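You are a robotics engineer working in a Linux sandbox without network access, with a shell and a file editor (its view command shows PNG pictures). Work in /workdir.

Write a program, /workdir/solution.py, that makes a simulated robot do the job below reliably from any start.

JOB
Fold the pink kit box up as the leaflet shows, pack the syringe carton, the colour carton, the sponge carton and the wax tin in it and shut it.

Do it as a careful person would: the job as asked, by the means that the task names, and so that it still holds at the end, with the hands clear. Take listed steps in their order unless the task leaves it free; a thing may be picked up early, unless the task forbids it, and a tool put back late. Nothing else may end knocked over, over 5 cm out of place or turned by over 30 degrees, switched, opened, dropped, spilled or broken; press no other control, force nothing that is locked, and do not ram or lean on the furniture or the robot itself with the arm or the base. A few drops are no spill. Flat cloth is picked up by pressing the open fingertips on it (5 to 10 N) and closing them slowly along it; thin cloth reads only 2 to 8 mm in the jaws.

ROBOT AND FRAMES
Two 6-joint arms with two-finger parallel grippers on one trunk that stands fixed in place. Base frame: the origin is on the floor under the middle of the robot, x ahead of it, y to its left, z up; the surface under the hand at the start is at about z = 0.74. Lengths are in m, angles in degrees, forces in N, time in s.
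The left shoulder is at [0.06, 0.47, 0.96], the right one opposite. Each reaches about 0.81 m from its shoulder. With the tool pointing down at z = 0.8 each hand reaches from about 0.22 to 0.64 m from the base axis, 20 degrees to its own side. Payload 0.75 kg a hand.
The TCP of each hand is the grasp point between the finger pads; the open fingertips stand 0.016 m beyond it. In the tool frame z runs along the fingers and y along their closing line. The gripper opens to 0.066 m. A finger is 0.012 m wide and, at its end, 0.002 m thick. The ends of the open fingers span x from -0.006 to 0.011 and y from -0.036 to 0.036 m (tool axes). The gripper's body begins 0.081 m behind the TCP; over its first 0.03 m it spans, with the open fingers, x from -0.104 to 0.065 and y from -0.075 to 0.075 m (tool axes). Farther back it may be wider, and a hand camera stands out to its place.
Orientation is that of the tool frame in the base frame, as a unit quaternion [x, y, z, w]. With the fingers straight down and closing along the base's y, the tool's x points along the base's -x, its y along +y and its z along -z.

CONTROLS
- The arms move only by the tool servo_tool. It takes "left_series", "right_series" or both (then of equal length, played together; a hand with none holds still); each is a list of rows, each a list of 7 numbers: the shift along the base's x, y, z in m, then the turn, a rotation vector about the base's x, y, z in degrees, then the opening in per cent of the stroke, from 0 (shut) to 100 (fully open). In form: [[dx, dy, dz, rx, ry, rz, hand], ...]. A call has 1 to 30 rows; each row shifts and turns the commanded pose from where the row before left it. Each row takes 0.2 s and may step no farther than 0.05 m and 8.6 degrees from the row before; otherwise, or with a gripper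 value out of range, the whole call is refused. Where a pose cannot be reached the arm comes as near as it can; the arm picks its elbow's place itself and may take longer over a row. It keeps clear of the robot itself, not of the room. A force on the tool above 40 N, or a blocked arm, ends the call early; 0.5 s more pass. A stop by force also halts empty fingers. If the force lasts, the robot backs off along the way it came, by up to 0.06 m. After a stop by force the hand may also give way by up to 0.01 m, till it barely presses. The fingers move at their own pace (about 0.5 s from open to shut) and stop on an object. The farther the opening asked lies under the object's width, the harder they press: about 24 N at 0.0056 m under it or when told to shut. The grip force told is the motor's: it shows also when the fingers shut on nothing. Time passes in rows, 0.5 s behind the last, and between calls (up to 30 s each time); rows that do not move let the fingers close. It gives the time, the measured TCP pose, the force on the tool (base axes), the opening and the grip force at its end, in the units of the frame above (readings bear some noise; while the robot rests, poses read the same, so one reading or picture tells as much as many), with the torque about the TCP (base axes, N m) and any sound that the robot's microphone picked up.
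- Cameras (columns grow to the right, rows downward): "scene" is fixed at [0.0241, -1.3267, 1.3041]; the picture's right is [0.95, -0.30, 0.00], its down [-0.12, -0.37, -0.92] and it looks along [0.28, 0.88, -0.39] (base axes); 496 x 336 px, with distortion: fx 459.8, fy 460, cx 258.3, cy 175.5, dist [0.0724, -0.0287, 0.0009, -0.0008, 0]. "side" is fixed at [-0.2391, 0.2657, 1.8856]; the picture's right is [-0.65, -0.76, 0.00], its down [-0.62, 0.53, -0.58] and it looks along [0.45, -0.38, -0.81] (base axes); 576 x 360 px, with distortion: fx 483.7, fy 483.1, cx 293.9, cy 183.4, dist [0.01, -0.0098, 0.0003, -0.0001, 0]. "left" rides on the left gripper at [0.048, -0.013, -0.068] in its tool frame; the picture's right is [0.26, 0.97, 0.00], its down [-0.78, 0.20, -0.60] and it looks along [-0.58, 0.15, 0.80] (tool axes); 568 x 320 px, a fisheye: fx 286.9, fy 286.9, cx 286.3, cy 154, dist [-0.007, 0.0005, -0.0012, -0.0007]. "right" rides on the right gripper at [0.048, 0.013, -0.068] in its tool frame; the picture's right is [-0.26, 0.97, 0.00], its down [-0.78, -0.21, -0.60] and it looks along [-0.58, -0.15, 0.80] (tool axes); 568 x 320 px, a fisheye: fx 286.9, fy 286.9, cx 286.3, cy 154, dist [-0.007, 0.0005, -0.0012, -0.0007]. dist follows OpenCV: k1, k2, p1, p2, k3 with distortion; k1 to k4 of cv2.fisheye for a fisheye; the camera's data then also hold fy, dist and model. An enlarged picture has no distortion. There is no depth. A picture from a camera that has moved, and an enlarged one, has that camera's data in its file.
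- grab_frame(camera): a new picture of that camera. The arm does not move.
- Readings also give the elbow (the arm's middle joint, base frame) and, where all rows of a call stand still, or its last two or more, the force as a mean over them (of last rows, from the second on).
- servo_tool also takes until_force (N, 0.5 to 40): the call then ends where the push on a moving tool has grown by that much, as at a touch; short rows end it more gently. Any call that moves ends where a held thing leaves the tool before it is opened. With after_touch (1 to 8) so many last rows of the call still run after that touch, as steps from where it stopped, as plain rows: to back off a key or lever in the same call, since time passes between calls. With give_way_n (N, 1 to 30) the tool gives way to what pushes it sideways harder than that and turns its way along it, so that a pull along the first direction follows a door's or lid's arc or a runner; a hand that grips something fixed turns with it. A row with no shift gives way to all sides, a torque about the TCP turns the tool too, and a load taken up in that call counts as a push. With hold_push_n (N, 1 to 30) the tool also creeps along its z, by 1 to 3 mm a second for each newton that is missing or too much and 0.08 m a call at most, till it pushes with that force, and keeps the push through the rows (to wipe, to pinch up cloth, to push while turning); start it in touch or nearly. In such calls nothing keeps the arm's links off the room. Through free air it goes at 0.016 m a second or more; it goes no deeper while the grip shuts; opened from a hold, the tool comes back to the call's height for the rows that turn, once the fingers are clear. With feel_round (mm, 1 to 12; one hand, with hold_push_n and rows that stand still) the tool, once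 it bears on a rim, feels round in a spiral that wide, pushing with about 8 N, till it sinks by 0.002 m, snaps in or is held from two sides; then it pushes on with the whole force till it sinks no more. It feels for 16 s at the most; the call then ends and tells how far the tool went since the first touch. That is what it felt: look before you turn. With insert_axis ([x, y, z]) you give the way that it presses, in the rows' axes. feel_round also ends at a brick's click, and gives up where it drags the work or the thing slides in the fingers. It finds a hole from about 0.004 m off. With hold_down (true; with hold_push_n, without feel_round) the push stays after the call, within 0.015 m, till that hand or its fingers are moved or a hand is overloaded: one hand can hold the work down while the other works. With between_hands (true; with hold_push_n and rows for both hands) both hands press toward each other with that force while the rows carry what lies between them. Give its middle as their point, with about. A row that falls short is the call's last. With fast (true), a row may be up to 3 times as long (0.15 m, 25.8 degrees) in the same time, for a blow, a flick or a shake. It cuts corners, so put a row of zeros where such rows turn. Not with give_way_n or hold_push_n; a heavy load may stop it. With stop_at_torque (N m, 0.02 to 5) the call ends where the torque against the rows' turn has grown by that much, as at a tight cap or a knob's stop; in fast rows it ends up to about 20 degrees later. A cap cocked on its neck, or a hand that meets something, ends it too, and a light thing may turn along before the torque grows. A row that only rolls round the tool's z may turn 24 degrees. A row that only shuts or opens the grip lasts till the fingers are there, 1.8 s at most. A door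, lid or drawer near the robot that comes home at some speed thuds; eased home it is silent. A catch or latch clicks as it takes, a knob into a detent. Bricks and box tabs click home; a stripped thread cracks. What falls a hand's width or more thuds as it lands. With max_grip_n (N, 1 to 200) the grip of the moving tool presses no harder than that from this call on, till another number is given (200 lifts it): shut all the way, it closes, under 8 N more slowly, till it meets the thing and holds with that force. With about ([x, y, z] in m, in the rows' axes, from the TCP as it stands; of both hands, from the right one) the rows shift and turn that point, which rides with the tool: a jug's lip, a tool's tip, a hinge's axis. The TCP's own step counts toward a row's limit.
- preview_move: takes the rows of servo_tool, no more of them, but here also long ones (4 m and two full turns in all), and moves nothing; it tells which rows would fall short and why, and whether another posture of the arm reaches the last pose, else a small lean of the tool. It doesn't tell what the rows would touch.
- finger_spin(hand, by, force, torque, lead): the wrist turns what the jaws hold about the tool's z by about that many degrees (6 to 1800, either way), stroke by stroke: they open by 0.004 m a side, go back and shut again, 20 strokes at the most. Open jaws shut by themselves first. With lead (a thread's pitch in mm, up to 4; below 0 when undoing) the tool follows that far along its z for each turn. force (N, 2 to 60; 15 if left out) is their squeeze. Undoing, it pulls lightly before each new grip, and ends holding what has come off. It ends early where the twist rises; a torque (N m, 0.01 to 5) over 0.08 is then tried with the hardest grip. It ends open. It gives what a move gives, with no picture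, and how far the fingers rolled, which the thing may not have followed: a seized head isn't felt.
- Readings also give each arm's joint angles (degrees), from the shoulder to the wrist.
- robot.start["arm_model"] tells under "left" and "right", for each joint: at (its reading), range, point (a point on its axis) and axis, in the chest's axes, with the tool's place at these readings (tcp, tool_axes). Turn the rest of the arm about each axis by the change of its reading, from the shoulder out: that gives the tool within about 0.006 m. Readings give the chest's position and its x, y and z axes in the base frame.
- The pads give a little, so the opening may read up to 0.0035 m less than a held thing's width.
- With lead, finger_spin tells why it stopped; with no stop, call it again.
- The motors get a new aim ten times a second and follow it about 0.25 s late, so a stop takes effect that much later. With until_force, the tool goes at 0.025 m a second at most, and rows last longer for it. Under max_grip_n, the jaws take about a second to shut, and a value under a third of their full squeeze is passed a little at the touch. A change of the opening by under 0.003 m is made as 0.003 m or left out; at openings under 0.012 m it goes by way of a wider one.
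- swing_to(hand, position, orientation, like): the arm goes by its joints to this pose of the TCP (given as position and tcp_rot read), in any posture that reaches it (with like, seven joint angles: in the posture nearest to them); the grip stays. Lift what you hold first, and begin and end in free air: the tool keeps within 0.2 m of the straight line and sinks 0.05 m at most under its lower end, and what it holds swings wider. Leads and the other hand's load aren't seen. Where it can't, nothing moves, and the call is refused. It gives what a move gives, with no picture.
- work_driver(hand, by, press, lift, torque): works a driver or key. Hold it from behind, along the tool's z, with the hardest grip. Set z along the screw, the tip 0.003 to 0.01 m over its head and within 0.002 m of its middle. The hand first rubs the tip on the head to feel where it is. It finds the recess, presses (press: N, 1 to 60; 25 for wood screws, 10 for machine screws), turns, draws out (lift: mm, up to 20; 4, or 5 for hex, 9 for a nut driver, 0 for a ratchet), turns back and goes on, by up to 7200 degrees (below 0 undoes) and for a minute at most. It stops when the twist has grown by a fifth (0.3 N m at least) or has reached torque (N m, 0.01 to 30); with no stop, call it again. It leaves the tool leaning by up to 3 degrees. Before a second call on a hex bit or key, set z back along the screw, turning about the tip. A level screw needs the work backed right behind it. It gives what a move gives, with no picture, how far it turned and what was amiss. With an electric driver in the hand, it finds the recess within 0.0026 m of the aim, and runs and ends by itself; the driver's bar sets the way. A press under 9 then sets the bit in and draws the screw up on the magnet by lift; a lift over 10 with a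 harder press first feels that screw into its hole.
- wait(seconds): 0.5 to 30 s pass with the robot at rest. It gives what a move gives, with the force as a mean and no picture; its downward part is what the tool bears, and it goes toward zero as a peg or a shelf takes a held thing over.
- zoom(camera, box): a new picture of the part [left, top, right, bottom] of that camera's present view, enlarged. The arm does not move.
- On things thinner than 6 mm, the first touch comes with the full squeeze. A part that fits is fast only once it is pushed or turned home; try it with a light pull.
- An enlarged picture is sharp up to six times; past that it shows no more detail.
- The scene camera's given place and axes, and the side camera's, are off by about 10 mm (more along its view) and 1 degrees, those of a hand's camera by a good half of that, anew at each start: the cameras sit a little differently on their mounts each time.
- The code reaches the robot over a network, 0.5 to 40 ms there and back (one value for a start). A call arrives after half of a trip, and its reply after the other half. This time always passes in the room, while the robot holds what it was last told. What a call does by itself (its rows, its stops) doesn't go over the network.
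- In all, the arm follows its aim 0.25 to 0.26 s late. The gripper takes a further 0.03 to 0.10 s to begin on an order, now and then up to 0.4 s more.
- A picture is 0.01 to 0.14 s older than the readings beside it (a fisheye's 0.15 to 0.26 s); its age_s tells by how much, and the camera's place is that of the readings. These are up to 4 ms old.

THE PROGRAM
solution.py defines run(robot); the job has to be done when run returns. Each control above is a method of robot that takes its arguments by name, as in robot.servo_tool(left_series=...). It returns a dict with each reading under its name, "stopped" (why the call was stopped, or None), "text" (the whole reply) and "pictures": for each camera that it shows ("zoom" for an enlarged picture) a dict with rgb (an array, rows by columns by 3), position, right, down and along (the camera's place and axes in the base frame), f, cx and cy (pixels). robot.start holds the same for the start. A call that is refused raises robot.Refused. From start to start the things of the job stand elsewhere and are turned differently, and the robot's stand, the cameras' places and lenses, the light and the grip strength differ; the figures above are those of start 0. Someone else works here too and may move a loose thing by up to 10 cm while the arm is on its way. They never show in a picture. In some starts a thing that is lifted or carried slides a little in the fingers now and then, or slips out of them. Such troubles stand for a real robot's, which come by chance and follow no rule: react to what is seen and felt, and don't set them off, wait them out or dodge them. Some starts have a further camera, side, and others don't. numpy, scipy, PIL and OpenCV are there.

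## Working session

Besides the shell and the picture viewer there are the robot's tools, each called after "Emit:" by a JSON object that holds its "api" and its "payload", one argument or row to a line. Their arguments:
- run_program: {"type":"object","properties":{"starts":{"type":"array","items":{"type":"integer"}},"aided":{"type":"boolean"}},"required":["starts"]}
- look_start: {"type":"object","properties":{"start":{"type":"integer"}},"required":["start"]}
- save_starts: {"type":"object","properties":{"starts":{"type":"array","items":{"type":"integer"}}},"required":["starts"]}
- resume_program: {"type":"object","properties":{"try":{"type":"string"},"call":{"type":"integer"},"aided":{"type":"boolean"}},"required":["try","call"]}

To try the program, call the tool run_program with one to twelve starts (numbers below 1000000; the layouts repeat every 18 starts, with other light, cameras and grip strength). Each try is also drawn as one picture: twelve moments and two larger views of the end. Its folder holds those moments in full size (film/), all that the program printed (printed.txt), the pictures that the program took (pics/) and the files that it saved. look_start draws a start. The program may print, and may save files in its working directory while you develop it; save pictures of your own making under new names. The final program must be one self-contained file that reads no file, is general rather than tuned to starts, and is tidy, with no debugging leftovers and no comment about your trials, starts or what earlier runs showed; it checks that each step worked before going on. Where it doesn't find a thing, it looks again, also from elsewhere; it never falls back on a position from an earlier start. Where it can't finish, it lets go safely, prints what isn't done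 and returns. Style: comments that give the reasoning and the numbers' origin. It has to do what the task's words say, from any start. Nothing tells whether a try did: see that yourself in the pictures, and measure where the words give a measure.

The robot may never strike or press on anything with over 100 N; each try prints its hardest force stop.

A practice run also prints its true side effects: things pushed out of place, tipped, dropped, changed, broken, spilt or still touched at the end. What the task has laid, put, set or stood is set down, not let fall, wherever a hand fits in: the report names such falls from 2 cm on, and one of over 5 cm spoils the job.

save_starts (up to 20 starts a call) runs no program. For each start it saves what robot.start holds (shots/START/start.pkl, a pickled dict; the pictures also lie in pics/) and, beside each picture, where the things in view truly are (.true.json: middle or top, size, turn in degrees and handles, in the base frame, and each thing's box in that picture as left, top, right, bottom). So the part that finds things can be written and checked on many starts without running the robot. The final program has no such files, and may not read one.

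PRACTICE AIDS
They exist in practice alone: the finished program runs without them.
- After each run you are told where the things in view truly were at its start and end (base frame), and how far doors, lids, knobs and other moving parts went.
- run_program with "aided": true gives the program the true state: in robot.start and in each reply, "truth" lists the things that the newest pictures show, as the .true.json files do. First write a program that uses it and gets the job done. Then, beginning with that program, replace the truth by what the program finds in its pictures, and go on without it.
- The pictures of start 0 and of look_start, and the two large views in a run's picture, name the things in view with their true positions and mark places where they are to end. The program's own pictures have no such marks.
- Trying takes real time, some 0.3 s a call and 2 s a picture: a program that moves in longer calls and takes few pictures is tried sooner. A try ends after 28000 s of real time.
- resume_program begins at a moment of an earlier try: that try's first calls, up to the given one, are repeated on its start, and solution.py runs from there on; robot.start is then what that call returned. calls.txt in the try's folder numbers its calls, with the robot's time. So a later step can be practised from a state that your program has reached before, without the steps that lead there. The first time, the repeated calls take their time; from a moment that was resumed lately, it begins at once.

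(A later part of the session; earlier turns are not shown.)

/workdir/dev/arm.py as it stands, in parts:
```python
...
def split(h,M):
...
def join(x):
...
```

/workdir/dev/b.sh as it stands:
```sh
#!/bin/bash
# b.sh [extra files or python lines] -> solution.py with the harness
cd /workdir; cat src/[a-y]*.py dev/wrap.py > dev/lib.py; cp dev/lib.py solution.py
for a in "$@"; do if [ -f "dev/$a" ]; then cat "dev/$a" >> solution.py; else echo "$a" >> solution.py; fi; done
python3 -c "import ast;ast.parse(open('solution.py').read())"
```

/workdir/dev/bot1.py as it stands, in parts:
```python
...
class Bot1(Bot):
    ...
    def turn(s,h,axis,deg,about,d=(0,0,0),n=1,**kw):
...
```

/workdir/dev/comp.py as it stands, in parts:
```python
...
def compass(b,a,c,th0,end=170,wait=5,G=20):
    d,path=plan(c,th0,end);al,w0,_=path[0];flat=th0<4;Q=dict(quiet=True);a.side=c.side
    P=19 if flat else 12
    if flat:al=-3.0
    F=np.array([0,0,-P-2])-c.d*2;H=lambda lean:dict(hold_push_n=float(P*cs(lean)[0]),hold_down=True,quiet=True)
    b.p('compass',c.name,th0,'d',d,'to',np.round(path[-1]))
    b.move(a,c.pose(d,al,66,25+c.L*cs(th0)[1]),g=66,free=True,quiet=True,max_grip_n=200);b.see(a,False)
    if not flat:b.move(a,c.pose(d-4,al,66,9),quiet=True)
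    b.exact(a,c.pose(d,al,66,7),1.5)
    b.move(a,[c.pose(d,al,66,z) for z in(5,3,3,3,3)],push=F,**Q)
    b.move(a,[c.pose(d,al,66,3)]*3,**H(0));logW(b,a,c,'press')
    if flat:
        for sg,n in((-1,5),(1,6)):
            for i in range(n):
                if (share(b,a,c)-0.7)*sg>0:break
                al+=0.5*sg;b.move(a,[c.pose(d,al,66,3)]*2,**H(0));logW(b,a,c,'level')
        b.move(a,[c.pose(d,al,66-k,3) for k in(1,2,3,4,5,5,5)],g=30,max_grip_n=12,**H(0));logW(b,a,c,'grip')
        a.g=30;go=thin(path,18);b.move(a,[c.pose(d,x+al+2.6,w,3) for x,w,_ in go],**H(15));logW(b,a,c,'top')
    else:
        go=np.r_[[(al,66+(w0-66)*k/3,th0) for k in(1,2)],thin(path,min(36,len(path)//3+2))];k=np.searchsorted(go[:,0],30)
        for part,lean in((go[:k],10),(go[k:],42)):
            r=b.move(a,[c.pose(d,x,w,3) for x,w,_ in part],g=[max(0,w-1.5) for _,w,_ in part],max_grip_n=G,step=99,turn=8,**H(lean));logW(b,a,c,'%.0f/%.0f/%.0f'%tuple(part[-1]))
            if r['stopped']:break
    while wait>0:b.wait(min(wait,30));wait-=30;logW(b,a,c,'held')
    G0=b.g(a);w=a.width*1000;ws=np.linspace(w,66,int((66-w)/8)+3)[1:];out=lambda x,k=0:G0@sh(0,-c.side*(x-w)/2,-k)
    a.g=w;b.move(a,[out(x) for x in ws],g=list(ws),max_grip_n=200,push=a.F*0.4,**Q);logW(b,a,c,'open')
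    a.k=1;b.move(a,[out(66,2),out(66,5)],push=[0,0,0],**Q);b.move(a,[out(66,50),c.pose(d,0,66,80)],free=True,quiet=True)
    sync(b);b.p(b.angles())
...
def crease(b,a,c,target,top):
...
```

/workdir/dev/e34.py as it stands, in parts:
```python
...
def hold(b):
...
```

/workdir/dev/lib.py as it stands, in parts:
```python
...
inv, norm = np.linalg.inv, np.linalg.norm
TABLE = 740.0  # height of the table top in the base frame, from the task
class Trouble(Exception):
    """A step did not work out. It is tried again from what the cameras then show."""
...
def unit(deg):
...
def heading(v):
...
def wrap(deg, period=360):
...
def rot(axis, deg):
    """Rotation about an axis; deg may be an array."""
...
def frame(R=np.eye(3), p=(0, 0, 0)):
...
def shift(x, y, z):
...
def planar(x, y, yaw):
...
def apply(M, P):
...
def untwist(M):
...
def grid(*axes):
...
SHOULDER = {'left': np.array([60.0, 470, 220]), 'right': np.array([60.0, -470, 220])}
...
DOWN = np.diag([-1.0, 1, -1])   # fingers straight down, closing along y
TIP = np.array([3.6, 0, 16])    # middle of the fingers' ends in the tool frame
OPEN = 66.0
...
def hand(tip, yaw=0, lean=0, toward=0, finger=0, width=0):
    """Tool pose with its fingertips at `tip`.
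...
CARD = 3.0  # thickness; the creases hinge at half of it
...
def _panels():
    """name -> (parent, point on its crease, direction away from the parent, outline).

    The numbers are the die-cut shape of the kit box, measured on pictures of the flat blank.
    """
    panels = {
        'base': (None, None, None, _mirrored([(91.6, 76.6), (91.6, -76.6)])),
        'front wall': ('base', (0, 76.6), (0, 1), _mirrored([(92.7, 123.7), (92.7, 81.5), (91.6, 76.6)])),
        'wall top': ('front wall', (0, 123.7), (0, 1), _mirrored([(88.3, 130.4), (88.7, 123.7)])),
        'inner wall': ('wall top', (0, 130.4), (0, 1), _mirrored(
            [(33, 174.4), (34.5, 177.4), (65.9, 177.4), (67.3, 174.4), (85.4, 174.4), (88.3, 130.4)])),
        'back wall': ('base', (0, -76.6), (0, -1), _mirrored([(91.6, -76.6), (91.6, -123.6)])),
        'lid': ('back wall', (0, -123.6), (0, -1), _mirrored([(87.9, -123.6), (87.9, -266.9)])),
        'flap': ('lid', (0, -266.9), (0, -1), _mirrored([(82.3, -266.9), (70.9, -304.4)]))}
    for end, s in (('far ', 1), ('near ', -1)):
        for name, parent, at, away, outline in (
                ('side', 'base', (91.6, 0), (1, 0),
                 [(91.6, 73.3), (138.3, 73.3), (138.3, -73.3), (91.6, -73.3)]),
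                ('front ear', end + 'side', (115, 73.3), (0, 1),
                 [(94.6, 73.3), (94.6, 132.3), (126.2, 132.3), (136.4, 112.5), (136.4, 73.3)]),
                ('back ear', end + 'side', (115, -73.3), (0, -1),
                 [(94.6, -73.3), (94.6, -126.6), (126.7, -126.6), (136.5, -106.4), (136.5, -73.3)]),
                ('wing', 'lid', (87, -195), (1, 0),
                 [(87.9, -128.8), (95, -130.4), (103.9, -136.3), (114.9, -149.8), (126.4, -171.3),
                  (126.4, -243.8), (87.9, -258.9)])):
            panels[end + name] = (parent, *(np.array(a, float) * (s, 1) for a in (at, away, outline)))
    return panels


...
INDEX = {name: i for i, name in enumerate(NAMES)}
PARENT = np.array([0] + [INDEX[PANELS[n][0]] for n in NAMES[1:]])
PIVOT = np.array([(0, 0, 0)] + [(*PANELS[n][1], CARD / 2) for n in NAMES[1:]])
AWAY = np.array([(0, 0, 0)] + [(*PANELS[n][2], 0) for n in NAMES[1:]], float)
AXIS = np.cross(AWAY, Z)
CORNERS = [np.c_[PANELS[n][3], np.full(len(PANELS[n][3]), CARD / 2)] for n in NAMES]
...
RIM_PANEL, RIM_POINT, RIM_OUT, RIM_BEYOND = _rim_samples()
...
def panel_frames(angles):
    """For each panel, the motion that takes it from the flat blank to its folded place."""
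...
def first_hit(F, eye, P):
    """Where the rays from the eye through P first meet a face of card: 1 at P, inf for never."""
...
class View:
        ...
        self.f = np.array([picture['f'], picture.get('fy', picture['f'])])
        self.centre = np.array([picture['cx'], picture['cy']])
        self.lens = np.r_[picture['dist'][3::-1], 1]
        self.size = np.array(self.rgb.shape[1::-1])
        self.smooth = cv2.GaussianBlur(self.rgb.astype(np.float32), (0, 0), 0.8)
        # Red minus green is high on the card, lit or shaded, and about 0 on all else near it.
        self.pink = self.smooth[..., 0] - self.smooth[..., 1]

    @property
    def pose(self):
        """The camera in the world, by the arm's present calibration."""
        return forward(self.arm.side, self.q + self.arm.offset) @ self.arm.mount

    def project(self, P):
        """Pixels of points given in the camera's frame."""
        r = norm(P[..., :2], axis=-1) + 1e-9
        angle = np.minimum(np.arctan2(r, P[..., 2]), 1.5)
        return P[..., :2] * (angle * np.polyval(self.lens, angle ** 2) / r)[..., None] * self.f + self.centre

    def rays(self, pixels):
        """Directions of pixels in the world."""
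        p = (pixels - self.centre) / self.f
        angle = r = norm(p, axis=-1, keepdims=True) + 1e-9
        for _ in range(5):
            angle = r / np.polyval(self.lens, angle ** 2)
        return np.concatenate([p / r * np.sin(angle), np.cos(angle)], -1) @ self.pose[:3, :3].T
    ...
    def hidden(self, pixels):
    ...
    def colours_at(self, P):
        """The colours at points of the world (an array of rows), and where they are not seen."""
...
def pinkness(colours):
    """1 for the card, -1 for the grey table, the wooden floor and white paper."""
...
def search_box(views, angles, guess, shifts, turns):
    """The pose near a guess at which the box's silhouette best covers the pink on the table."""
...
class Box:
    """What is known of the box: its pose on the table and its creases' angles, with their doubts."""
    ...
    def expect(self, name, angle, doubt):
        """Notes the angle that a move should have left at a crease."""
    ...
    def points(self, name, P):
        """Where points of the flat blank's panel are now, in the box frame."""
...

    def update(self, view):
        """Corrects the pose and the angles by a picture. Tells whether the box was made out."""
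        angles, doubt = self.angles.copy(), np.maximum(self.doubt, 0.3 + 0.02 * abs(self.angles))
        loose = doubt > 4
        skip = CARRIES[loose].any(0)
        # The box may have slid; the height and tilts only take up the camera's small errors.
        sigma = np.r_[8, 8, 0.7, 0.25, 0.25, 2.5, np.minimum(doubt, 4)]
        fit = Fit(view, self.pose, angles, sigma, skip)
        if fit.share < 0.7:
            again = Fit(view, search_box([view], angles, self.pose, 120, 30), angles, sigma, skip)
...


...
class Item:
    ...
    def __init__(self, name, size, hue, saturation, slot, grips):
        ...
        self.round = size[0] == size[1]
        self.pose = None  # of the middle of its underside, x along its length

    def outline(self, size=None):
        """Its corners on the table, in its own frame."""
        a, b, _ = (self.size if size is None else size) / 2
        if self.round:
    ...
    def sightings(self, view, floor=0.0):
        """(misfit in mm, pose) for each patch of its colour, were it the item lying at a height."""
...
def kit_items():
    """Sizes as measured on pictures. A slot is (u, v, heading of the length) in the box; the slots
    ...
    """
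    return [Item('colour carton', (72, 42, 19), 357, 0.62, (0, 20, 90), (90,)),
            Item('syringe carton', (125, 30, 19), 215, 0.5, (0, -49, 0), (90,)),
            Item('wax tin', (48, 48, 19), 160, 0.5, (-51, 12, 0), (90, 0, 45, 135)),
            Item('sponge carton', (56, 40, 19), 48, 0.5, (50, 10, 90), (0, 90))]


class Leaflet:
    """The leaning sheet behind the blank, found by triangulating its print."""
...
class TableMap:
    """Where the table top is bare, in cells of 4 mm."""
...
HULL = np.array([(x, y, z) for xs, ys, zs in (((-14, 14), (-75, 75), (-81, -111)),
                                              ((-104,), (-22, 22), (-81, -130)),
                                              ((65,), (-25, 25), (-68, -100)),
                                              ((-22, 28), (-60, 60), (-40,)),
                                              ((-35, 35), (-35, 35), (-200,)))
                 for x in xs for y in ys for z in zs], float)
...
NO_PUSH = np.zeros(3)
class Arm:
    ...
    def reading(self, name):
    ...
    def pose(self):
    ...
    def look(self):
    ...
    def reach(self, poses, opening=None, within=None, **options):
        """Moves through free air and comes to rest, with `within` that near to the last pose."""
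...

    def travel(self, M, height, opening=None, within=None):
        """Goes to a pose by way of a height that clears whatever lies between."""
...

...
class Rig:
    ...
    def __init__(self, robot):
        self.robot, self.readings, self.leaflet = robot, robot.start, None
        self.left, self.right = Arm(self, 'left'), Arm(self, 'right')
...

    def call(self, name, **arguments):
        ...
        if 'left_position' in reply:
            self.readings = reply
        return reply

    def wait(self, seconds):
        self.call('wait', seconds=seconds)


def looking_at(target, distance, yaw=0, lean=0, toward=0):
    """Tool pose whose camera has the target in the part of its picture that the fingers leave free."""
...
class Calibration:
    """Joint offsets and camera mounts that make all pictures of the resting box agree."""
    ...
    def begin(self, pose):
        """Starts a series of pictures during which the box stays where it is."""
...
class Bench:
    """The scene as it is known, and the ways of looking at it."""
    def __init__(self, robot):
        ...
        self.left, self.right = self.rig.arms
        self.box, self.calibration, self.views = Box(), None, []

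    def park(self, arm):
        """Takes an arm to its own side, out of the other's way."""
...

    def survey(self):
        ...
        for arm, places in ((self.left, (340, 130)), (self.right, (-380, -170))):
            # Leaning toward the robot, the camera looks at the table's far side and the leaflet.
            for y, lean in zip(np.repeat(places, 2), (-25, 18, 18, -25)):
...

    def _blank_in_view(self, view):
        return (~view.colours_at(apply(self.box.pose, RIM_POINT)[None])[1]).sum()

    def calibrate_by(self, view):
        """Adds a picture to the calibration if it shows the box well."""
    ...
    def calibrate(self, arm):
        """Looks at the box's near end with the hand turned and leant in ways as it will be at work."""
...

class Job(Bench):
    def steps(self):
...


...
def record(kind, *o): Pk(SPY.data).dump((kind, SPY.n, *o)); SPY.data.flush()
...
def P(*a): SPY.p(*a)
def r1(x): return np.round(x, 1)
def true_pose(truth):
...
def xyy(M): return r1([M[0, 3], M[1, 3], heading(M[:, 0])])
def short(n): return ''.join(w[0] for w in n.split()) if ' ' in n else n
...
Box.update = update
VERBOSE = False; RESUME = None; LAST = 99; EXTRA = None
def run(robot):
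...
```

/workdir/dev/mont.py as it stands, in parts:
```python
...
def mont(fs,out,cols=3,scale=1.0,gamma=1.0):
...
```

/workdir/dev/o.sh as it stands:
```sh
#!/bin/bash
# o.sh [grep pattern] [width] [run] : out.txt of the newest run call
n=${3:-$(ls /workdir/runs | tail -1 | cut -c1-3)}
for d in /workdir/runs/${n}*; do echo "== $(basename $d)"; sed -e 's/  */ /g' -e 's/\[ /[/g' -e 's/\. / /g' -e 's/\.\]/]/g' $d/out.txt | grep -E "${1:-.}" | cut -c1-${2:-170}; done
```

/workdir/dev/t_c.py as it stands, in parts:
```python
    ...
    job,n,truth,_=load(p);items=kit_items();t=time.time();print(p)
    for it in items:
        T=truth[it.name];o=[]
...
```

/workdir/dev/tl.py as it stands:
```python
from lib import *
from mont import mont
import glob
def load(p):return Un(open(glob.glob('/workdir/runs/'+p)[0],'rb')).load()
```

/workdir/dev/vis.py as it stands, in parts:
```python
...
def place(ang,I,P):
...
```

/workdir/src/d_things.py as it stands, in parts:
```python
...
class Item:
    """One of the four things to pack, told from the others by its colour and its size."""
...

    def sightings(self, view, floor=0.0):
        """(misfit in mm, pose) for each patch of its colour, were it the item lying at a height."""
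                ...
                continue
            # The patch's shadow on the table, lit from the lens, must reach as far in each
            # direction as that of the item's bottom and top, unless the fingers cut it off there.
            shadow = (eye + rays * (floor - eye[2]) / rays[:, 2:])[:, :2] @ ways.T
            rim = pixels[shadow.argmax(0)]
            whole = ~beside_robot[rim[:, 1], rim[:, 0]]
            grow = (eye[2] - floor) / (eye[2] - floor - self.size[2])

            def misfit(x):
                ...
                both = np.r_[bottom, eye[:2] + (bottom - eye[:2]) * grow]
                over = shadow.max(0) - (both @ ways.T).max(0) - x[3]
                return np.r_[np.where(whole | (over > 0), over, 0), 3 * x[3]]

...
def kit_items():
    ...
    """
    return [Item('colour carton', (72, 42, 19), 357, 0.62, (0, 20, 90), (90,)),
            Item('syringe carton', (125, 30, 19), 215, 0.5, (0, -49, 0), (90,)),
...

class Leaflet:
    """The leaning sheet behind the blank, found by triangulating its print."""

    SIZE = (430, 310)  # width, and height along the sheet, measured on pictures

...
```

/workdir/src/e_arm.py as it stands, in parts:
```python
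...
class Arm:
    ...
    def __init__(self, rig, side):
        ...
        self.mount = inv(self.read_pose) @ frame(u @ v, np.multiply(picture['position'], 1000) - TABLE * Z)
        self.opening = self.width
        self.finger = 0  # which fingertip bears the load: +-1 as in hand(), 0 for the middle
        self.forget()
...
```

View /workdir/v/m.png

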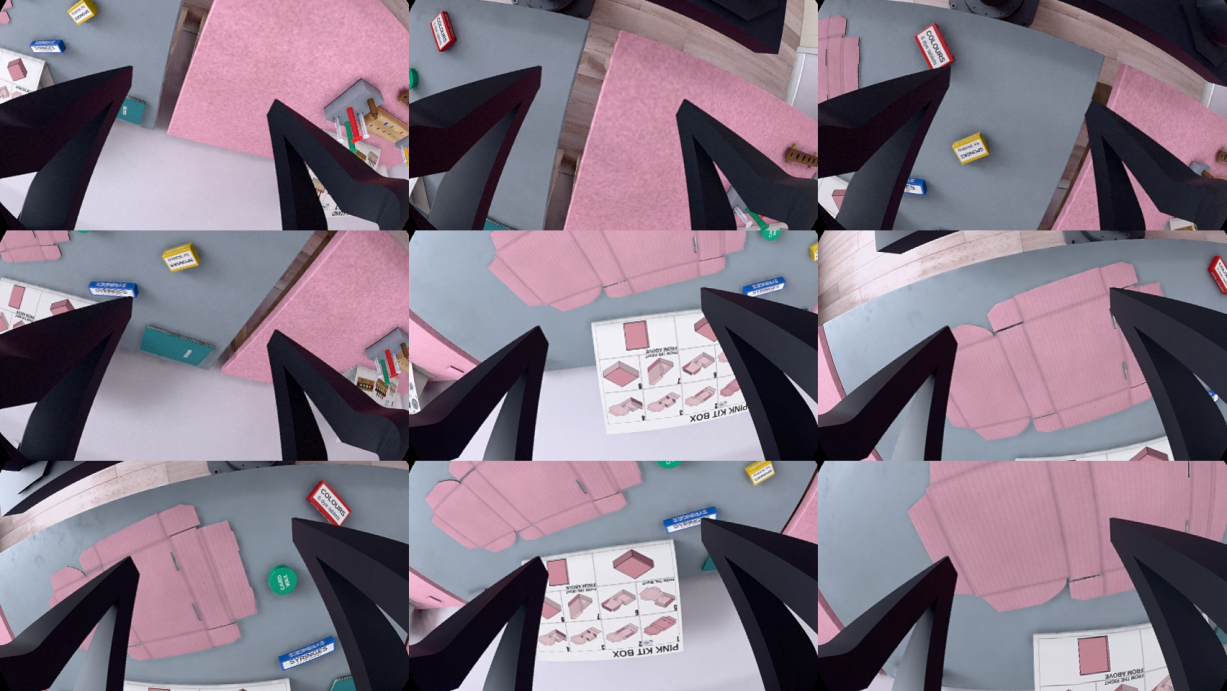

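```bash
cd /workdir/dev; rm -f ../v/m.png; cat > t_d.py <<'E'
from tl import *
ims=[]
for p,name in(('054_start16/s1.pkl','sponge carton'),('054_start11/s1.pkl','colour carton'),('054_start11/s1.pkl','syringe carton'),('054_start16/s1.pkl','wax tin')):
    job,n,truth,_=load(p);it=[i for i in kit_items() if i.name==name][0];c=np.array(truth[name]['centre'])*1000-TABLE*Z;row=[]
    for v in sorted(job.views,key=lambda v:norm(v.pose[:3,3]-c)):
        px=v.project(apply(inv(v.pose),c))
        if v.hidden(px):continue
        hue,s,val=cv2.split(cv2.cvtColor(v.smooth/255,cv2.COLOR_RGB2HSV));m=(abs(wrap(hue-it.hue))<14)&(s>it.saturation)&(val>0.16)
        im=v.rgb[...,::-1].copy();im2=im.copy();im2[m]=(0,255,0);im2[v.blind]//=2
        S=[m_ for m_,M in it.sightings(v) if norm(M[:3,3]-c)<40]
        t=np.hstack([cv2.getRectSubPix(x,(100,100),tuple(px)) for x in(im,im2)]);cv2.putText(t,str(r1(S)),(2,12),0,0.4,(0,255,255));row.append(t)
    ims+=(row+[row[0]*0]*4)[:4]
mont(ims,'/workdir/v/m.png',4,1.4)
E
python3 t_d.py && echo ok
```

```text
ok
```

View /workdir/v/m.png

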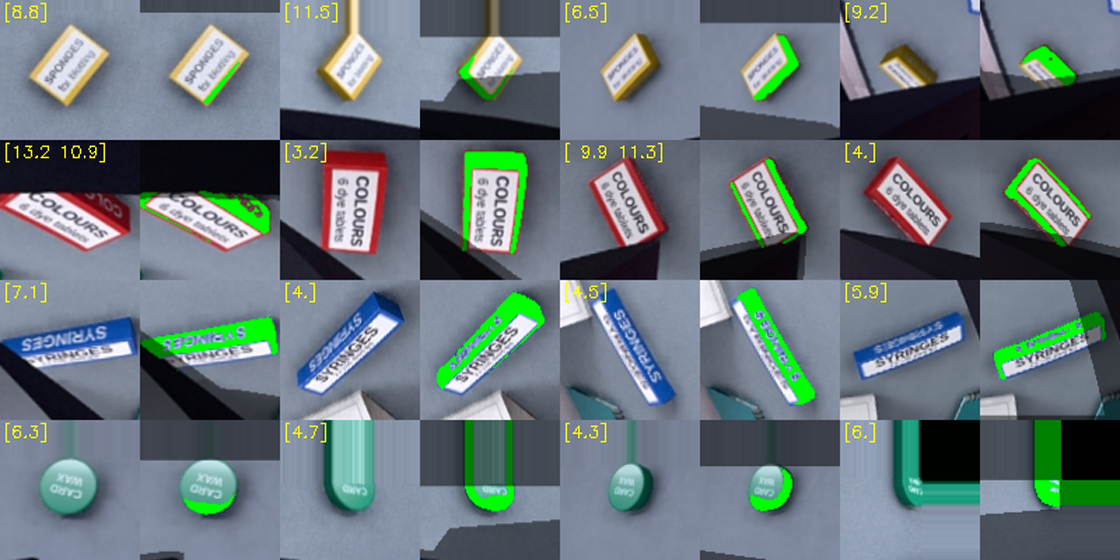

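```bash
cd /workdir/dev; cat > t_e.py <<'E'
from tl import *
for p in ('054_start12/sx.pkl','054_start11/s1.pkl','054_start16/s1.pkl','054_start7/s1.pkl'):
  job,n,truth,_=load(p)
  for side in('left','right'):
    o={}
    for v in job.views:
        if v.arm.side!=side:continue
        hsv=cv2.cvtColor(v.smooth/255,cv2.COLOR_RGB2HSV);ok=~v.blind
        for it in kit_items():
            px=v.project(apply(inv(v.pose),np.array(truth[it.name]['centre'])*1000-TABLE*Z-5*X)).astype(int)
            if v.hidden(px):continue
            m=np.zeros(ok.shape,np.uint8);cv2.circle(m,tuple(px),25,1,-1);a=hsv[(m>0)&ok];a=a[(a[:,1]>(0.6 if it.name[0]!='w' else 0.3))&(abs(wrap(a[:,0]-it.hue))<40)];o.setdefault(it.name[:3],[]).append(a)
        a=hsv[ok&(pinkness(v.smooth)>0.9)];o.setdefault('pink',[]).append(a[a[:,1]<0.6])
        px=v.project(apply(inv(v.pose)@job.box.pose,RIM_POINT+RIM_OUT*25));px=px[~v.hidden(px)].astype(int);a=hsv[px[:,1],px[:,0]];o.setdefault('tab',[]).append(a[abs(a[:,0]-215)<50])
    s=''
    for k,a in o.items():
        a=np.concatenate(a)
        if len(a):h=wrap(a[:,0]-30+180)+30-180+360*(k in('col','pink','syr','tab','wax'))*0;h=(a[:,0]-(20 if k in('col','pink') else 0))%360+(20 if k in('col','pink') else 0);s+=' %s h%d-%d s%.2f/%.2f'%(k,*np.percentile(h,[3,97]),*np.percentile(a[:,1],[50,99]))
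    print(side[0],s)
E
python3 t_e.py
```

```text
l  spo h43-46 s0.81/0.99 pink h342-364 s0.33/0.56 tab h178-209 s0.06/0.09 col h360-363 s0.81/0.91 syr h213-218 s0.73/0.89 wax h144-158 s0.60/0.88
r  spo h46-50 s0.70/0.89 pink h340-358 s0.30/0.49 tab h200-213 s0.13/0.17 syr h214-218 s0.78/0.97 wax h157-168 s0.83/0.99 col h355-358 s0.70/0.83
l  syr h215-220 s0.71/0.97 spo h43-48 s0.77/0.98 pink h333-344 s0.29/0.45 tab h212-246 s0.16/0.31 col h349-357 s0.77/0.94 wax h163-175 s0.91/0.99
r  syr h214-219 s0.72/0.95 pink h333-338 s0.27/0.33 tab h211-225 s0.17/0.21 col h351-357 s0.77/0.93 wax h163-182 s0.81/0.98 spo h46-48 s0.74/0.92
l  col h346-356 s0.81/0.97 pink h327-343 s0.30/0.53 tab h220-253 s0.20/0.22 wax h166-192 s0.46/0.97 spo h43-46 s0.76/0.95 syr h218-220 s0.79/0.87
r  pink h328-342 s0.27/0.36 tab h214-261 s0.20/0.22 wax h165-192 s0.77/0.98 spo h44-47 s0.66/0.90 col h348-355 s0.69/0.93
l  col h352-356 s0.80/0.96 wax h163-184 s0.80/1.00 pink h333-344 s0.29/0.46 tab h214-232 s0.17/0.18 syr h214-220 s0.73/0.95 spo h44-47 s0.78/0.91
r  col h348-354 s0.71/0.91 pink h319-358 s0.27/0.54 tab h209-229 s0.27/0.29 syr h215-219 s0.72/0.96 wax h167-197 s0.53/0.97
```

```bash
cd /workdir/src; python3 - <<'E'
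s=open('d_things.py').read()
a=s.index("    def sightings(");b=s.index("            # The patch's shadow")
s=s[:a]+'''    def sightings(self, view, box, floor=0.0):
        """(misfit in mm, pose) for each patch of its colour, were it the item lying at a height."""
        hue, saturation, value = cv2.split(cv2.cvtColor(view.smooth * view.arm.balance / 255, cv2.COLOR_RGB2HSV))
        mask = np.uint8((abs(wrap(hue - self.hue[0])) < self.hue[1]) & (saturation > self.saturation[0])
                        & (value > 0.14) & ~view.blind)
        _, specks, sizes, _ = cv2.connectedComponentsWithStats(mask)
        rows, columns = np.nonzero(mask & (sizes[specks, cv2.CC_STAT_AREA] > 12))
        eye, rays = view.pose[:3, 3], view.rays(np.c_[columns, rows])
        ground = eye + rays * (floor - eye[2]) / np.minimum(rays[:, 2:], -0.01)
        on_card = np.isfinite(first_hit(panel_frames(box.angles), *(apply(inv(box.pose), P) for P in (eye, ground))))
        keep = (rays[:, 2] < -0.35) & (saturation[rows, columns] > np.take(self.saturation, on_card))
        rows, columns, ground = rows[keep], columns[keep], ground[keep, :2]
        # A white label covers most of the top, so coloured parts within 44 mm are joined up.
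        cells = tuple(np.clip((ground - eye[:2]) / 4 + 300, 0, 599).astype(int).T)
        plan = np.zeros((600, 600), np.uint8)
        plan[cells] = 1
        patches = cv2.connectedComponents(cv2.dilate(plan, np.ones((11, 11))))[1][cells]
        beside_robot = cv2.dilate(np.uint8(view.blind), np.ones((5, 5)))[rows, columns] > 0
        ways, found = unit(np.arange(0, 360, 10)), []
        for k in np.flatnonzero(np.bincount(patches) > 60):
'''+s[b:]
s=s.replace('''            shadow = (eye + rays * (floor - eye[2]) / rays[:, 2:])[:, :2] @ ways.T
            rim = pixels[shadow.argmax(0)]
            whole = ~beside_robot[rim[:, 1], rim[:, 0]]
''','''            shadow = ground[patches == k] @ ways.T
            extent, whole = shadow.max(0), ~beside_robot[patches == k][shadow.argmax(0)]
''').replace("shadow.max(0) - (both","extent - (both")
a=s.index("    return [Item('colour");b=s.index("class Leaflet")
s=s[:a]+'''    return [Item('colour carton', (72, 42, 19), (354, 10), (0.45, 0.68), (0, 20, 90), (90,)),
            Item('syringe carton', (125, 30, 19), (217, 12), (0.36, 0.36), (0, -49, 0), (90,)),
            Item('wax tin', (48, 48, 19), (163, 17), (0.22, 0.22), (-51, 12, 0), (90, 0, 45, 135)),
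            Item('sponge carton', (56, 40, 19), (45, 12), (0.28, 0.35), (50, 10, 90), (0, 90))]


def white_balance(views, box):
    """Gains that take a camera's colour cast away: the card is then (1, 0.70, 0.80) in hue."""
    card = [np.array([[1, 0.7, 0.8]])]
    for view in views:
        colours, hidden = view.colours_at(apply(box.pose, grid(np.arange(-80, 81, 8), np.arange(-250, 151, 8), [CARD])[:, :, 0]))
        card.append(colours[~hidden] / (colours[~hidden, :1] + 1))
    return np.float32(card[0][0] / np.median(np.concatenate(card), 0))


'''+s[b:]
s=s.replace("SIZE = (430, 310)","SIZE = (420, 306)")
open('d_things.py','w').write(s)
s=open('e_arm.py').read()
s=s.replace("        self.opening = self.width\n","        self.balance = np.ones(3, np.float32)\n        self.opening = self.width\n")
open('e_arm.py','w').write(s)
E
cd ../dev; ./b.sh; sed -i 's/it.sightings(v)/it.sightings(v,job.box)/; s/^    for it in items:$/    for a in job.rig.arms:a.balance=white_balance([v for v in job.views if v.arm is a],job.box)\n    for it in items:/' t_c.py; python3 t_c.py 054_start12/sx.pkl 054_start11/s1.pkl 054_start16/s1.pkl 054_start7/s1.pkl
```

```text
054_start12/sx.pkl
  col 0.7 d370 (-7 -1 1) | 2.7 d361 (-1 -5 -1) 2
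  syr 0.5 d354 (-6 -2 0) | 2.5 d439 (1 -5 1) | 4.3 d410 (-6 -2 -1) 3
  wax 0.9 d341 (-8 -2 0) | 2.9 d450 (-6 -3 0) | 5.7 d389 (-1 -8 0) 3
  spo 1.1 d490 (3 -6 3) | 1.1 d413 (-7 -2 1) | 1.3 d459 (-8 0 1) | 2.6 d406 (-7 -1 0) 4
  leaflet [ 501.  -292.6    0. ] 90.3 30.5 220.0 0.6 0.5
054_start11/s1.pkl
  col 1.5 d473 (-2 -1 -1) | 2.6 d373 (-5 -1 0) | 2.9 d296 (-6 -3 0) | 3.2 d366 (-3 -3 -1) | 3.4 d254 (-7 -2 -0) 6
  syr 0.7 d420 (-6 -2 0) | 0.8 d382 (-4 -1 -0) | 1.1 d484 (-7 -2 1) | 3.9 d487 (-6 -1 2) | 4.2 d604 (-7 1 -7) 8
  wax 0.4 d325 (-4 -3 0) | 0.4 d249 (-5 -2 0) | 0.5 d271 (-4 -2 0) | 0.5 d339 (-5 -2 0) | 0.5 d364 (-5 -0 0) 9
  spo 0.5 d391 (-4 -2 -1) | 0.7 d392 (-4 -2 -2) | 2.7 d453 (-2 -2 -1) | 2.8 d466 (-5 -1 -1) 4
  leaflet [ 652.4 -276.1    0. ] 87.7 30.1 212.2 0.8 0.5
054_start16/s1.pkl
  col 0.9 d276 (-4 -1 0) | 0.9 d304 (-3 -0 0) | 1.4 d331 (-5 -1 -0) | 1.4 d463 (-3 -1 1) | 1.7 d485 (-4 -1 0) 5
  syr 2.0 d263 (-4 -1 0) | 4.3 d210 (-4 -1 1) | 4.6 d245 (-3 -0 0) | 4.6 d368 (2 -1 5) | 4.8 d308 (4 0 -6) 5
  wax 2.2 d446 (-1 -0 0) | 2.2 d356 (-3 -1 0) | 4.3 d412 (-3 0 0) 3
  spo 1.0 d443 (-2 -0 1) | 1.1 d350 (-2 -0 1) | 4.5 d410 (-3 1 3) | 4.8 d471 (-1 -4 -1) 4
  leaflet [ 654.8 -255.    -0. ] 92.5 29.9 224.4 0.6 0.5
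054_start7/s1.pkl
  col 1.1 d289 (0 -1 -0) | 1.3 d444 (1 -1 -2) | 1.5 d465 (0 -2 -2) | 3.2 d463 (4 -0 2) | 3.7 d350 (0 -3 0) 6
  syr 0.6 d411 (-1 -3 -1) | 1.3 d514 (0 -1 -1) | 3.4 d542 (-5 -4 -6) | 4.1 d238 (-2 -1 -1) | 5.2 d396 (6 5 8) 5
  wax 0.6 d476 (3 -1 0) | 0.6 d503 (4 -2 0) | 0.7 d511 (3 -1 0) | 0.9 d536 (1 -3 0) | 1.4 d328 (-0 -2 0) 7
  spo 0.6 d286 (1 -2 -0) | 0.7 d365 (2 -0 1) | 5.4 d222 (2 -2 -1) | 5.9 d172 (3 -3 -2) 4
  leaflet [ 684.4 -155.9   -0. ] 89.3 30.0 216.5 0.7 0.5
```

View /workdir/v/m.png

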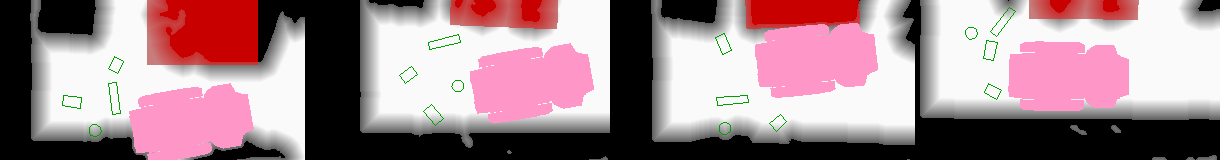

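```bash
cd /workdir/dev; tail -n 12 e22.py; grep -h "crease(b\|compass(b\|carry(b" e2[0-1].py e3[0-3].py | cut -c1-200; grep -l drag *.py; sed -e 's/  */ /g' ../runs/039_start4/out.txt | cut -c1-150 | head -24
```

```text
def main(b):
    b.load('/workdir/runs/031_start4/s2.pkl');R,L=b.R,b.L
    b.move(R,hand((-30,-170,120),90,0),free=True,quiet=True);b.move(R,hand((-30,-170,120),-90,0),free=True,quiet=True)
    b.move(L,hand((-20,150,130),-90,25,90),free=True,quiet=True);b.see(L,True);b.move(L,hand((0,90,110),0,30,90),free=True,quiet=True);b.see(L)
    pin(b,L,(0,55),0,30,90);sync(b);b.p(b.angles())
    for n in('right back ear','left back ear'):ear(b,R,n,-90)
    b.watch((0,-30,40),0.2,'side')
    unpin(b,L);b.move(L,hand((0,160,110),0,30,90),free=True,quiet=True)
    b.move(R,hand((0,-100,110),0,30,-90),free=True,quiet=True);pin(b,R,(0,-45),0,30,-90);sync(b);b.dump('s1')
    for n in('right front ear','left front ear'):ear(b,L,n,-90)
    b.watch((0,30,40),0.2,'side');b.dump('s2')
    crease(b,R,Crease('right side',46.7,-30,90),86,150);b.dump('s2')
    crease(b,R,Crease('left lid wing',39,-205,90),98,168);b.dump('s3')
    crease(b,R,Crease('lid flap',37.5,0,0),90,168);b.dump('s4')
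    crease(b,R,Crease('right lid wing',39,-205,90),95,168);b.dump('s1')
    crease(b,R,Crease('left lid wing',39,-205,90),95,168)
    crease(b,R,Crease('lid flap',37.5,0,0),97,170);b.dump('s2')
    crease(b,R,Crease('left lid wing',39,-205,90),95,168)
    crease(b,R,Crease('lid flap',37.5,0,0),95,170);b.dump('s1');lid(b)
e25.py
517 pinch l tip [44.5 67.4 25.6] err [-3.5 -5.8 10. ] F [-4. 4. 14.] w 11.5 G 29.2 
519 a [90.5, 44.6, 124.3] ears [90, 90, 87, 87] [0.353, -0.067, 0.742] 0 R [ 1. 1. -2.]
521 [(-90, np.float64(0.621918349630505)), (90, np.float64(28.585452805028282))]
527 see r 44 tip [-63.6 -33.4 104.7] d [-2.7 -3.9 -1. ]
531 see r 68 tip [-51.7 70.9 61.6] d [-1.8 3.4 -5.8]
532 ease l tip [43.6 71.8 23.5] err [-2.4 -5.4 8. ] F [-3. 2. 12.] w 8.5 G 12.9 
534 a [90.5, 59.6, 119.7] ears [90, 90, 88, 88] [0.354, -0.069, 0.742] 0 R [-1. -2. 1.]
540 exact r [-49.6 70.1 57.7] err [ 0.4 -0.4 0.7]
540 STATE s2
541 press r tip [-49.5 70.3 57.4] err [ 0.5 -0.2 4.4] F [-1. -5. 16.] w 0.0 G 22.7 
543 a [90.5, 61.0, 118.5] ears [90, 90, 88, 88] [0.354, -0.069, 0.742] 0 R [-1. -5. 16.]
544 press ["right hand out of reach, approached as far as the arm can:row 2 (row 2: the arm would meet the robot's body; short by 0.004 m and 0.0 degr
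```

```bash
cd /workdir/src; python3 - <<'E'
s=open('f_job.py').read()
a=s.index("    def park(");b=s.index("    def _blank_in_view")
s=s[:a].replace("        self.box, self.calibration, self.views = Box(), None, []\n","        self.box, self.items = Box(), kit_items()\n        self.calibration, self.table, self.views = None, None, []\n")+'''    def other(self, arm):
        return self.right if arm is self.left else self.left

    def fly(self, arm, M, opening=None, within=None):
        """Takes a hand to a pose in the world, over the box and the things."""
        arm.travel(M, max(self.box.top, 20) + 35, opening, within)

    def park(self, arm):
        """Takes an arm to its own side, out of the other's way."""
        M = hand((290, 340 if arm is self.left else -400, 230))
        if norm(arm.pose[:3, 3] - M[:3, 3]) > 30:
            self.fly(arm, M, OPEN)

    def look_round(self):
        """Pictures of the whole table; leaning toward the robot, a camera sees the far side."""
        views = []
        for arm in self.rig.arms:
            self.park(arm)
        for arm, places in ((self.left, (330, 110)), (self.right, (-380, -160))):
            for y, lean in zip(np.repeat(places, 2), (-25, 18, 18, -25)):
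                self.fly(arm, hand((300, y, 260), 0, lean), OPEN)
                views.append(arm.look())
            self.park(arm)
        return views

    def survey(self):
        """Finds the flat blank, calibrates the arms on it, and maps what else is on the table."""
        for arm in self.rig.arms:
            arm.travel(hand((290, 340 if arm is self.left else -400, 260)), 260, OPEN)
        self.views = self.look_round()
        self.calibration = Calibration(self.rig, self.views)
        self.box.pose = search_box(self.views, self.box.angles, planar(400, -150, 0), 320, 60)
        self.calibration.begin(self.box.pose)
        for view in sorted(self.views, key=self._blank_in_view, reverse=True)[:4]:
            self.calibrate_by(view)
        if not self.calibration.sightings:
            raise Trouble('the flat box was not found')
        for arm in (self.right, self.left):
            if self.calibrate(arm) < 2:
                raise Trouble('the %s camera did not make out the flat box' % arm.side)
            arm.balance = white_balance([v for v in self.views if v.arm is arm], self.box)
            self.park(arm)
        self.rig.leaflet = Leaflet(self.views)
        for item in self.items:
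            if not self.sight(item, self.views, 2.5):
                self.find(item)
        self.table = TableMap(self.views, self.box, self.items)

'''+s[b:s.index("class Job")].rstrip()+'''

    def viewpoints(self, arm, target, distance):
        """Poses from which an arm can look at a point, the plainest first and each unlike the last."""
        home = heading(SHOULDER[arm.side] - target)
        options = grid([0, 60], [0, 45, -45, 90, -90], [0, 15, 30, 45], [home, 180, 0]).reshape(-1, 4)
        options = options[np.argsort(abs(options[:, :3]) @ (0.4, 0.3, 1), kind='stable')]
        poses = np.array([looking_at(target, distance + more, *turns) for more, *turns in options])
        others = apply(self.other(arm).pose, HULL)
        apart = norm(apply(poses[:, None], HULL)[:, :, None] - others, axis=-1).min((1, 2))
        eyes = []
        for M in poses[(arm.room(poses) > 0) & (apart > 90) & (apply(poses, TIP)[:, 2] > self.box.top + 30)]:
            eye = apply(M, arm.mount[:3, 3])
            if all(norm(eye - before) > 90 for before in eyes):
                eyes.append(eye)
                yield M

    def observe(self, arm, *names, at=None):
        """Looks at the box from above until it is made out and the named creases are measured."""
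        box, wanted = self.box, [INDEX[name] for name in names]
        if at is None:
            at = np.mean([box.points(n, CORNERS[INDEX[n]]).mean(0) for n in names or ['base']], 0) * (0.8, 0.9, 1)
        seen = False
        for _, M in zip(range(4), self.viewpoints(arm, apply(box.pose, at), 260)):
            self.fly(arm, M, OPEN)
            seen |= box.update(arm.look())
            if seen and (box.doubt[wanted] < 1.5).all():
                return
        if not seen or (box.doubt[wanted] > 4).any():
            raise Trouble('the %s camera did not make out the %s' % (arm.side, ' and '.join(names) or 'box'))

    def sight(self, item, views, worst):
        """Takes the item's pose from its best sighting in some pictures, if one is good enough."""
        found = [(misfit + (0 if item.pose is None else 0.004 * norm(M[:2, 3] - item.pose[:2, 3])), M)
                 for view in views for misfit, M in item.sightings(view, self.box)
                 if misfit < worst and 150 < M[0, 3] < 760 and -600 < M[1, 3] < 420]
        if found:
            item.pose = min(found, key=lambda f: f[0])[1]
        return bool(found)

    def find(self, item, arm=None):
        """Looks for an item where it was last seen, and failing that all over the table."""
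        for attempt in range(3):
            if item.pose is not None:
                looker = arm or (self.left if item.pose[1, 3] > -100 else self.right)
                self.park(self.other(looker))
                for _ in range(2):
                    # A partial sighting only tells where to look next.
                    for _, M in zip(range(2), self.viewpoints(looker, item.pose[:3, 3], 260)):
                        self.fly(looker, M, OPEN)
                        view = looker.look()
                        if self.sight(item, [view], 2.5 + attempt):
                            return
                    if not self.sight(item, [view], 9):
                        break
            self.sight(item, self.look_round(), 9)
        raise Trouble('the %s was not found' % item.name)


'''
open('f_job.py','w').write(s)
s=open('c_vision.py').read()
s=s.replace('''    def update(self, view):''','''    @property
    def corners(self):
        """All corners of all panels as they stand, in the box frame."""
        return np.concatenate([apply(M, P) for M, P in zip(panel_frames(self.angles), CORNERS)])

    @property
    def top(self):
        return self.corners[:, 2].max() + CARD

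    def update(self, view):''')
open('c_vision.py','w').write(s)
s=open('e_arm.py').read()
s=s.replace("self.robot, self.readings, self.leaflet = robot, robot.start, None","self.robot, self.readings, self.leaflet, self.clicks = robot, robot.start, None, 0")
s=s.replace("            self.readings = reply\n","            self.readings = reply\n        self.clicks += str(reply.get('heard')).count('click')\n")
s=s.replace("        self.call('wait', seconds=seconds)\n","        self.call('wait', seconds=float(seconds))\n")
open('e_arm.py','w').write(s)
E
git mv 2>/dev/null; mv f_job.py f_bench.py; sed -i 's/^# -* the job$/# ----------------------------------------------------------------------------- looking and finding/' f_bench.py
cat > g_mover.py <<'E'
# ------------------------------------------------------------------------------------ moving things

# What the flat blank and the low fingers round it take up of the table: half width, v from, v to.
WORK_AREA = np.array([(155, -320, 165), (105, -320, 195), (50, -320, 245)])
BOX_AREA = np.array([(150, -320, 105)])  # the same once the front wall is up
ITEM_GRIP = 8  # N: ample for things of some tens of grams, and gentle on light cartons


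def beyond_area(area, B, P):
    """How far points P (world) lie outside an area round the box at pose(s) B; the least of them."""
    u, v, _ = np.moveaxis(apply(inv(B)[..., None, :, :], P), -1, 0)
    return np.min([np.max([abs(u) - half, low - v, v - high], 0) for half, low, high in area], 0).min(-1)


def between(A, B, count):
    """Poses on the table, evenly from A to B."""
    a, b = ([*M[:2, 3], heading(M[:, 0])] for M in (A, B))
    return planar(*np.linspace(a, b, count).T)


class Mover(Bench):
    """Moves the things and the box to where the arms can work on them."""

    def __init__(self, robot):
        super().__init__(robot)
        self.site = None  # where the box is to be for the work that needs both arms

    # ---- things

    def grasps(self, item, packing=False):
        """Tool poses in the item's frame, the width that each grips, and how awkward each is."""
        slack = (0, 25, -25) if item.size[0] > 100 and not packing else (0,)
        grips = item.grips if item.round or not packing else item.grips[:1]
        leans, rolls = ((0, 10, -10), (0,)) if packing else ((0, 15, -15, 30, -30, 42, -42), (0, 13, -13))
        poses, widths, costs = [], [], []
        for grip, flip, lean, roll, along in itertools.product(grips, (0, 180), leans, rolls, slack):
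            width = item.size[1] if item.round or grip else item.size[0]
            R = rot(Z, grip + flip - 90) @ rot(X, roll) @ rot(Y, lean) @ DOWN
            # The fingertips end 5 mm above the table, the last 16 mm of the pads round the middle.
            tip = (along, 0, 5 + (width / 2 + 6) * np.sin(np.radians(abs(roll)))) + 8 * R[:, 2] * (1, 1, 0)
            M = frame(R, tip - R @ TIP)
            if apply(M, HULL[HULL[:, 2] < -60])[:, 2].min() > 28:
                poses.append(M)
                widths.append(width)
                costs.append(abs(lean) * 0.4 + abs(roll) * 1.2 + abs(along) * 0.3 + (width > 50) * 5)
        return np.array(poses), np.array(widths), np.array(costs)

    def clear_of_others(self, item, P):
        """How far points (..., n, 3) are from the other things and from the box; the least of them."""
        spare = [np.full(P.shape[:-1], 100.0)]
        for thing in self.items:
            if thing is not item:
                spare.append((abs(apply(inv(thing.pose), P)[..., :2]) - thing.size[:2] / 2).max(-1))
        corners = self.box.corners
        area = [(abs(corners[:, 0]).max(), corners[:, 1].min(), corners[:, 1].max())]
        return np.minimum(np.min(spare, (0, -1)), beyond_area(area, self.box.pose, P[..., None, :]).min(-1) + 6)

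    def grasp_room(self, arm, item, M, width):
        """Room for the arm, and for its open fingers beside the item, at world poses M."""
        fingers = grid([-8, 14], [-1, 1], [8]).reshape(-1, 3)
        fingers = fingers * np.stack(np.broadcast_arrays(1, np.minimum(width + 16, OPEN) / 2 + 7, 1), -1)[..., None, :]
        spare = self.clear_of_others(item, apply(M[..., None, :, :], fingers))
        return np.minimum(np.minimum(arm.room(M), arm.room(shift(0, 0, 70) @ M)), 2 * spare)

    def best_grasp(self, arm, item, packing=False):
        """(pose in the item's frame, width) of the arm's best grasp, or None."""
        G, widths, costs = self.grasps(item, packing)
        room = self.grasp_room(arm, item, item.pose @ G, widths)
        k = np.argmax(np.minimum(room, 12) - costs - 1000 * (room < 0))
        return (G[k], widths[k]) if room[k] >= 0 else None

    def free_spot(self, arm, item, grasp, width, keep_free):
        """Where the arm best sets the item down: out of the way and handy for the left hand, or
        failing that nearer to the left arm. Returns None if there is no such place.
        """
        places = grid(np.arange(200, 640, 12), np.arange(-120, 400, 12), np.arange(0, 360, 30)).reshape(-1, 3)
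        places = places[norm(places[:, :2] - SHOULDER['left'][:2], axis=1) < 620]
        B = planar(*places.T)
        rim = apply(B[:, None], item.rim)
        # Other things are kept far enough off for a finger to fit between.
        spare = np.minimum(self.table.room(rim).min(-1) - 10, self.clear_of_others(item, rim) - 24)
        B, rim, spare = B[spare > 0], rim[spare > 0], spare[spare > 0]
        spare = np.minimum(spare, self.grasp_room(arm, item, B @ grasp, width))
        G, widths, costs = self.grasps(item, True)
        handy = self.grasp_room(self.left, item, B[:, None] @ G[costs < 9], widths[costs < 9]).max(-1) - 4
        away = np.min([beyond_area(area, M, rim) for area, M in keep_free], 0)
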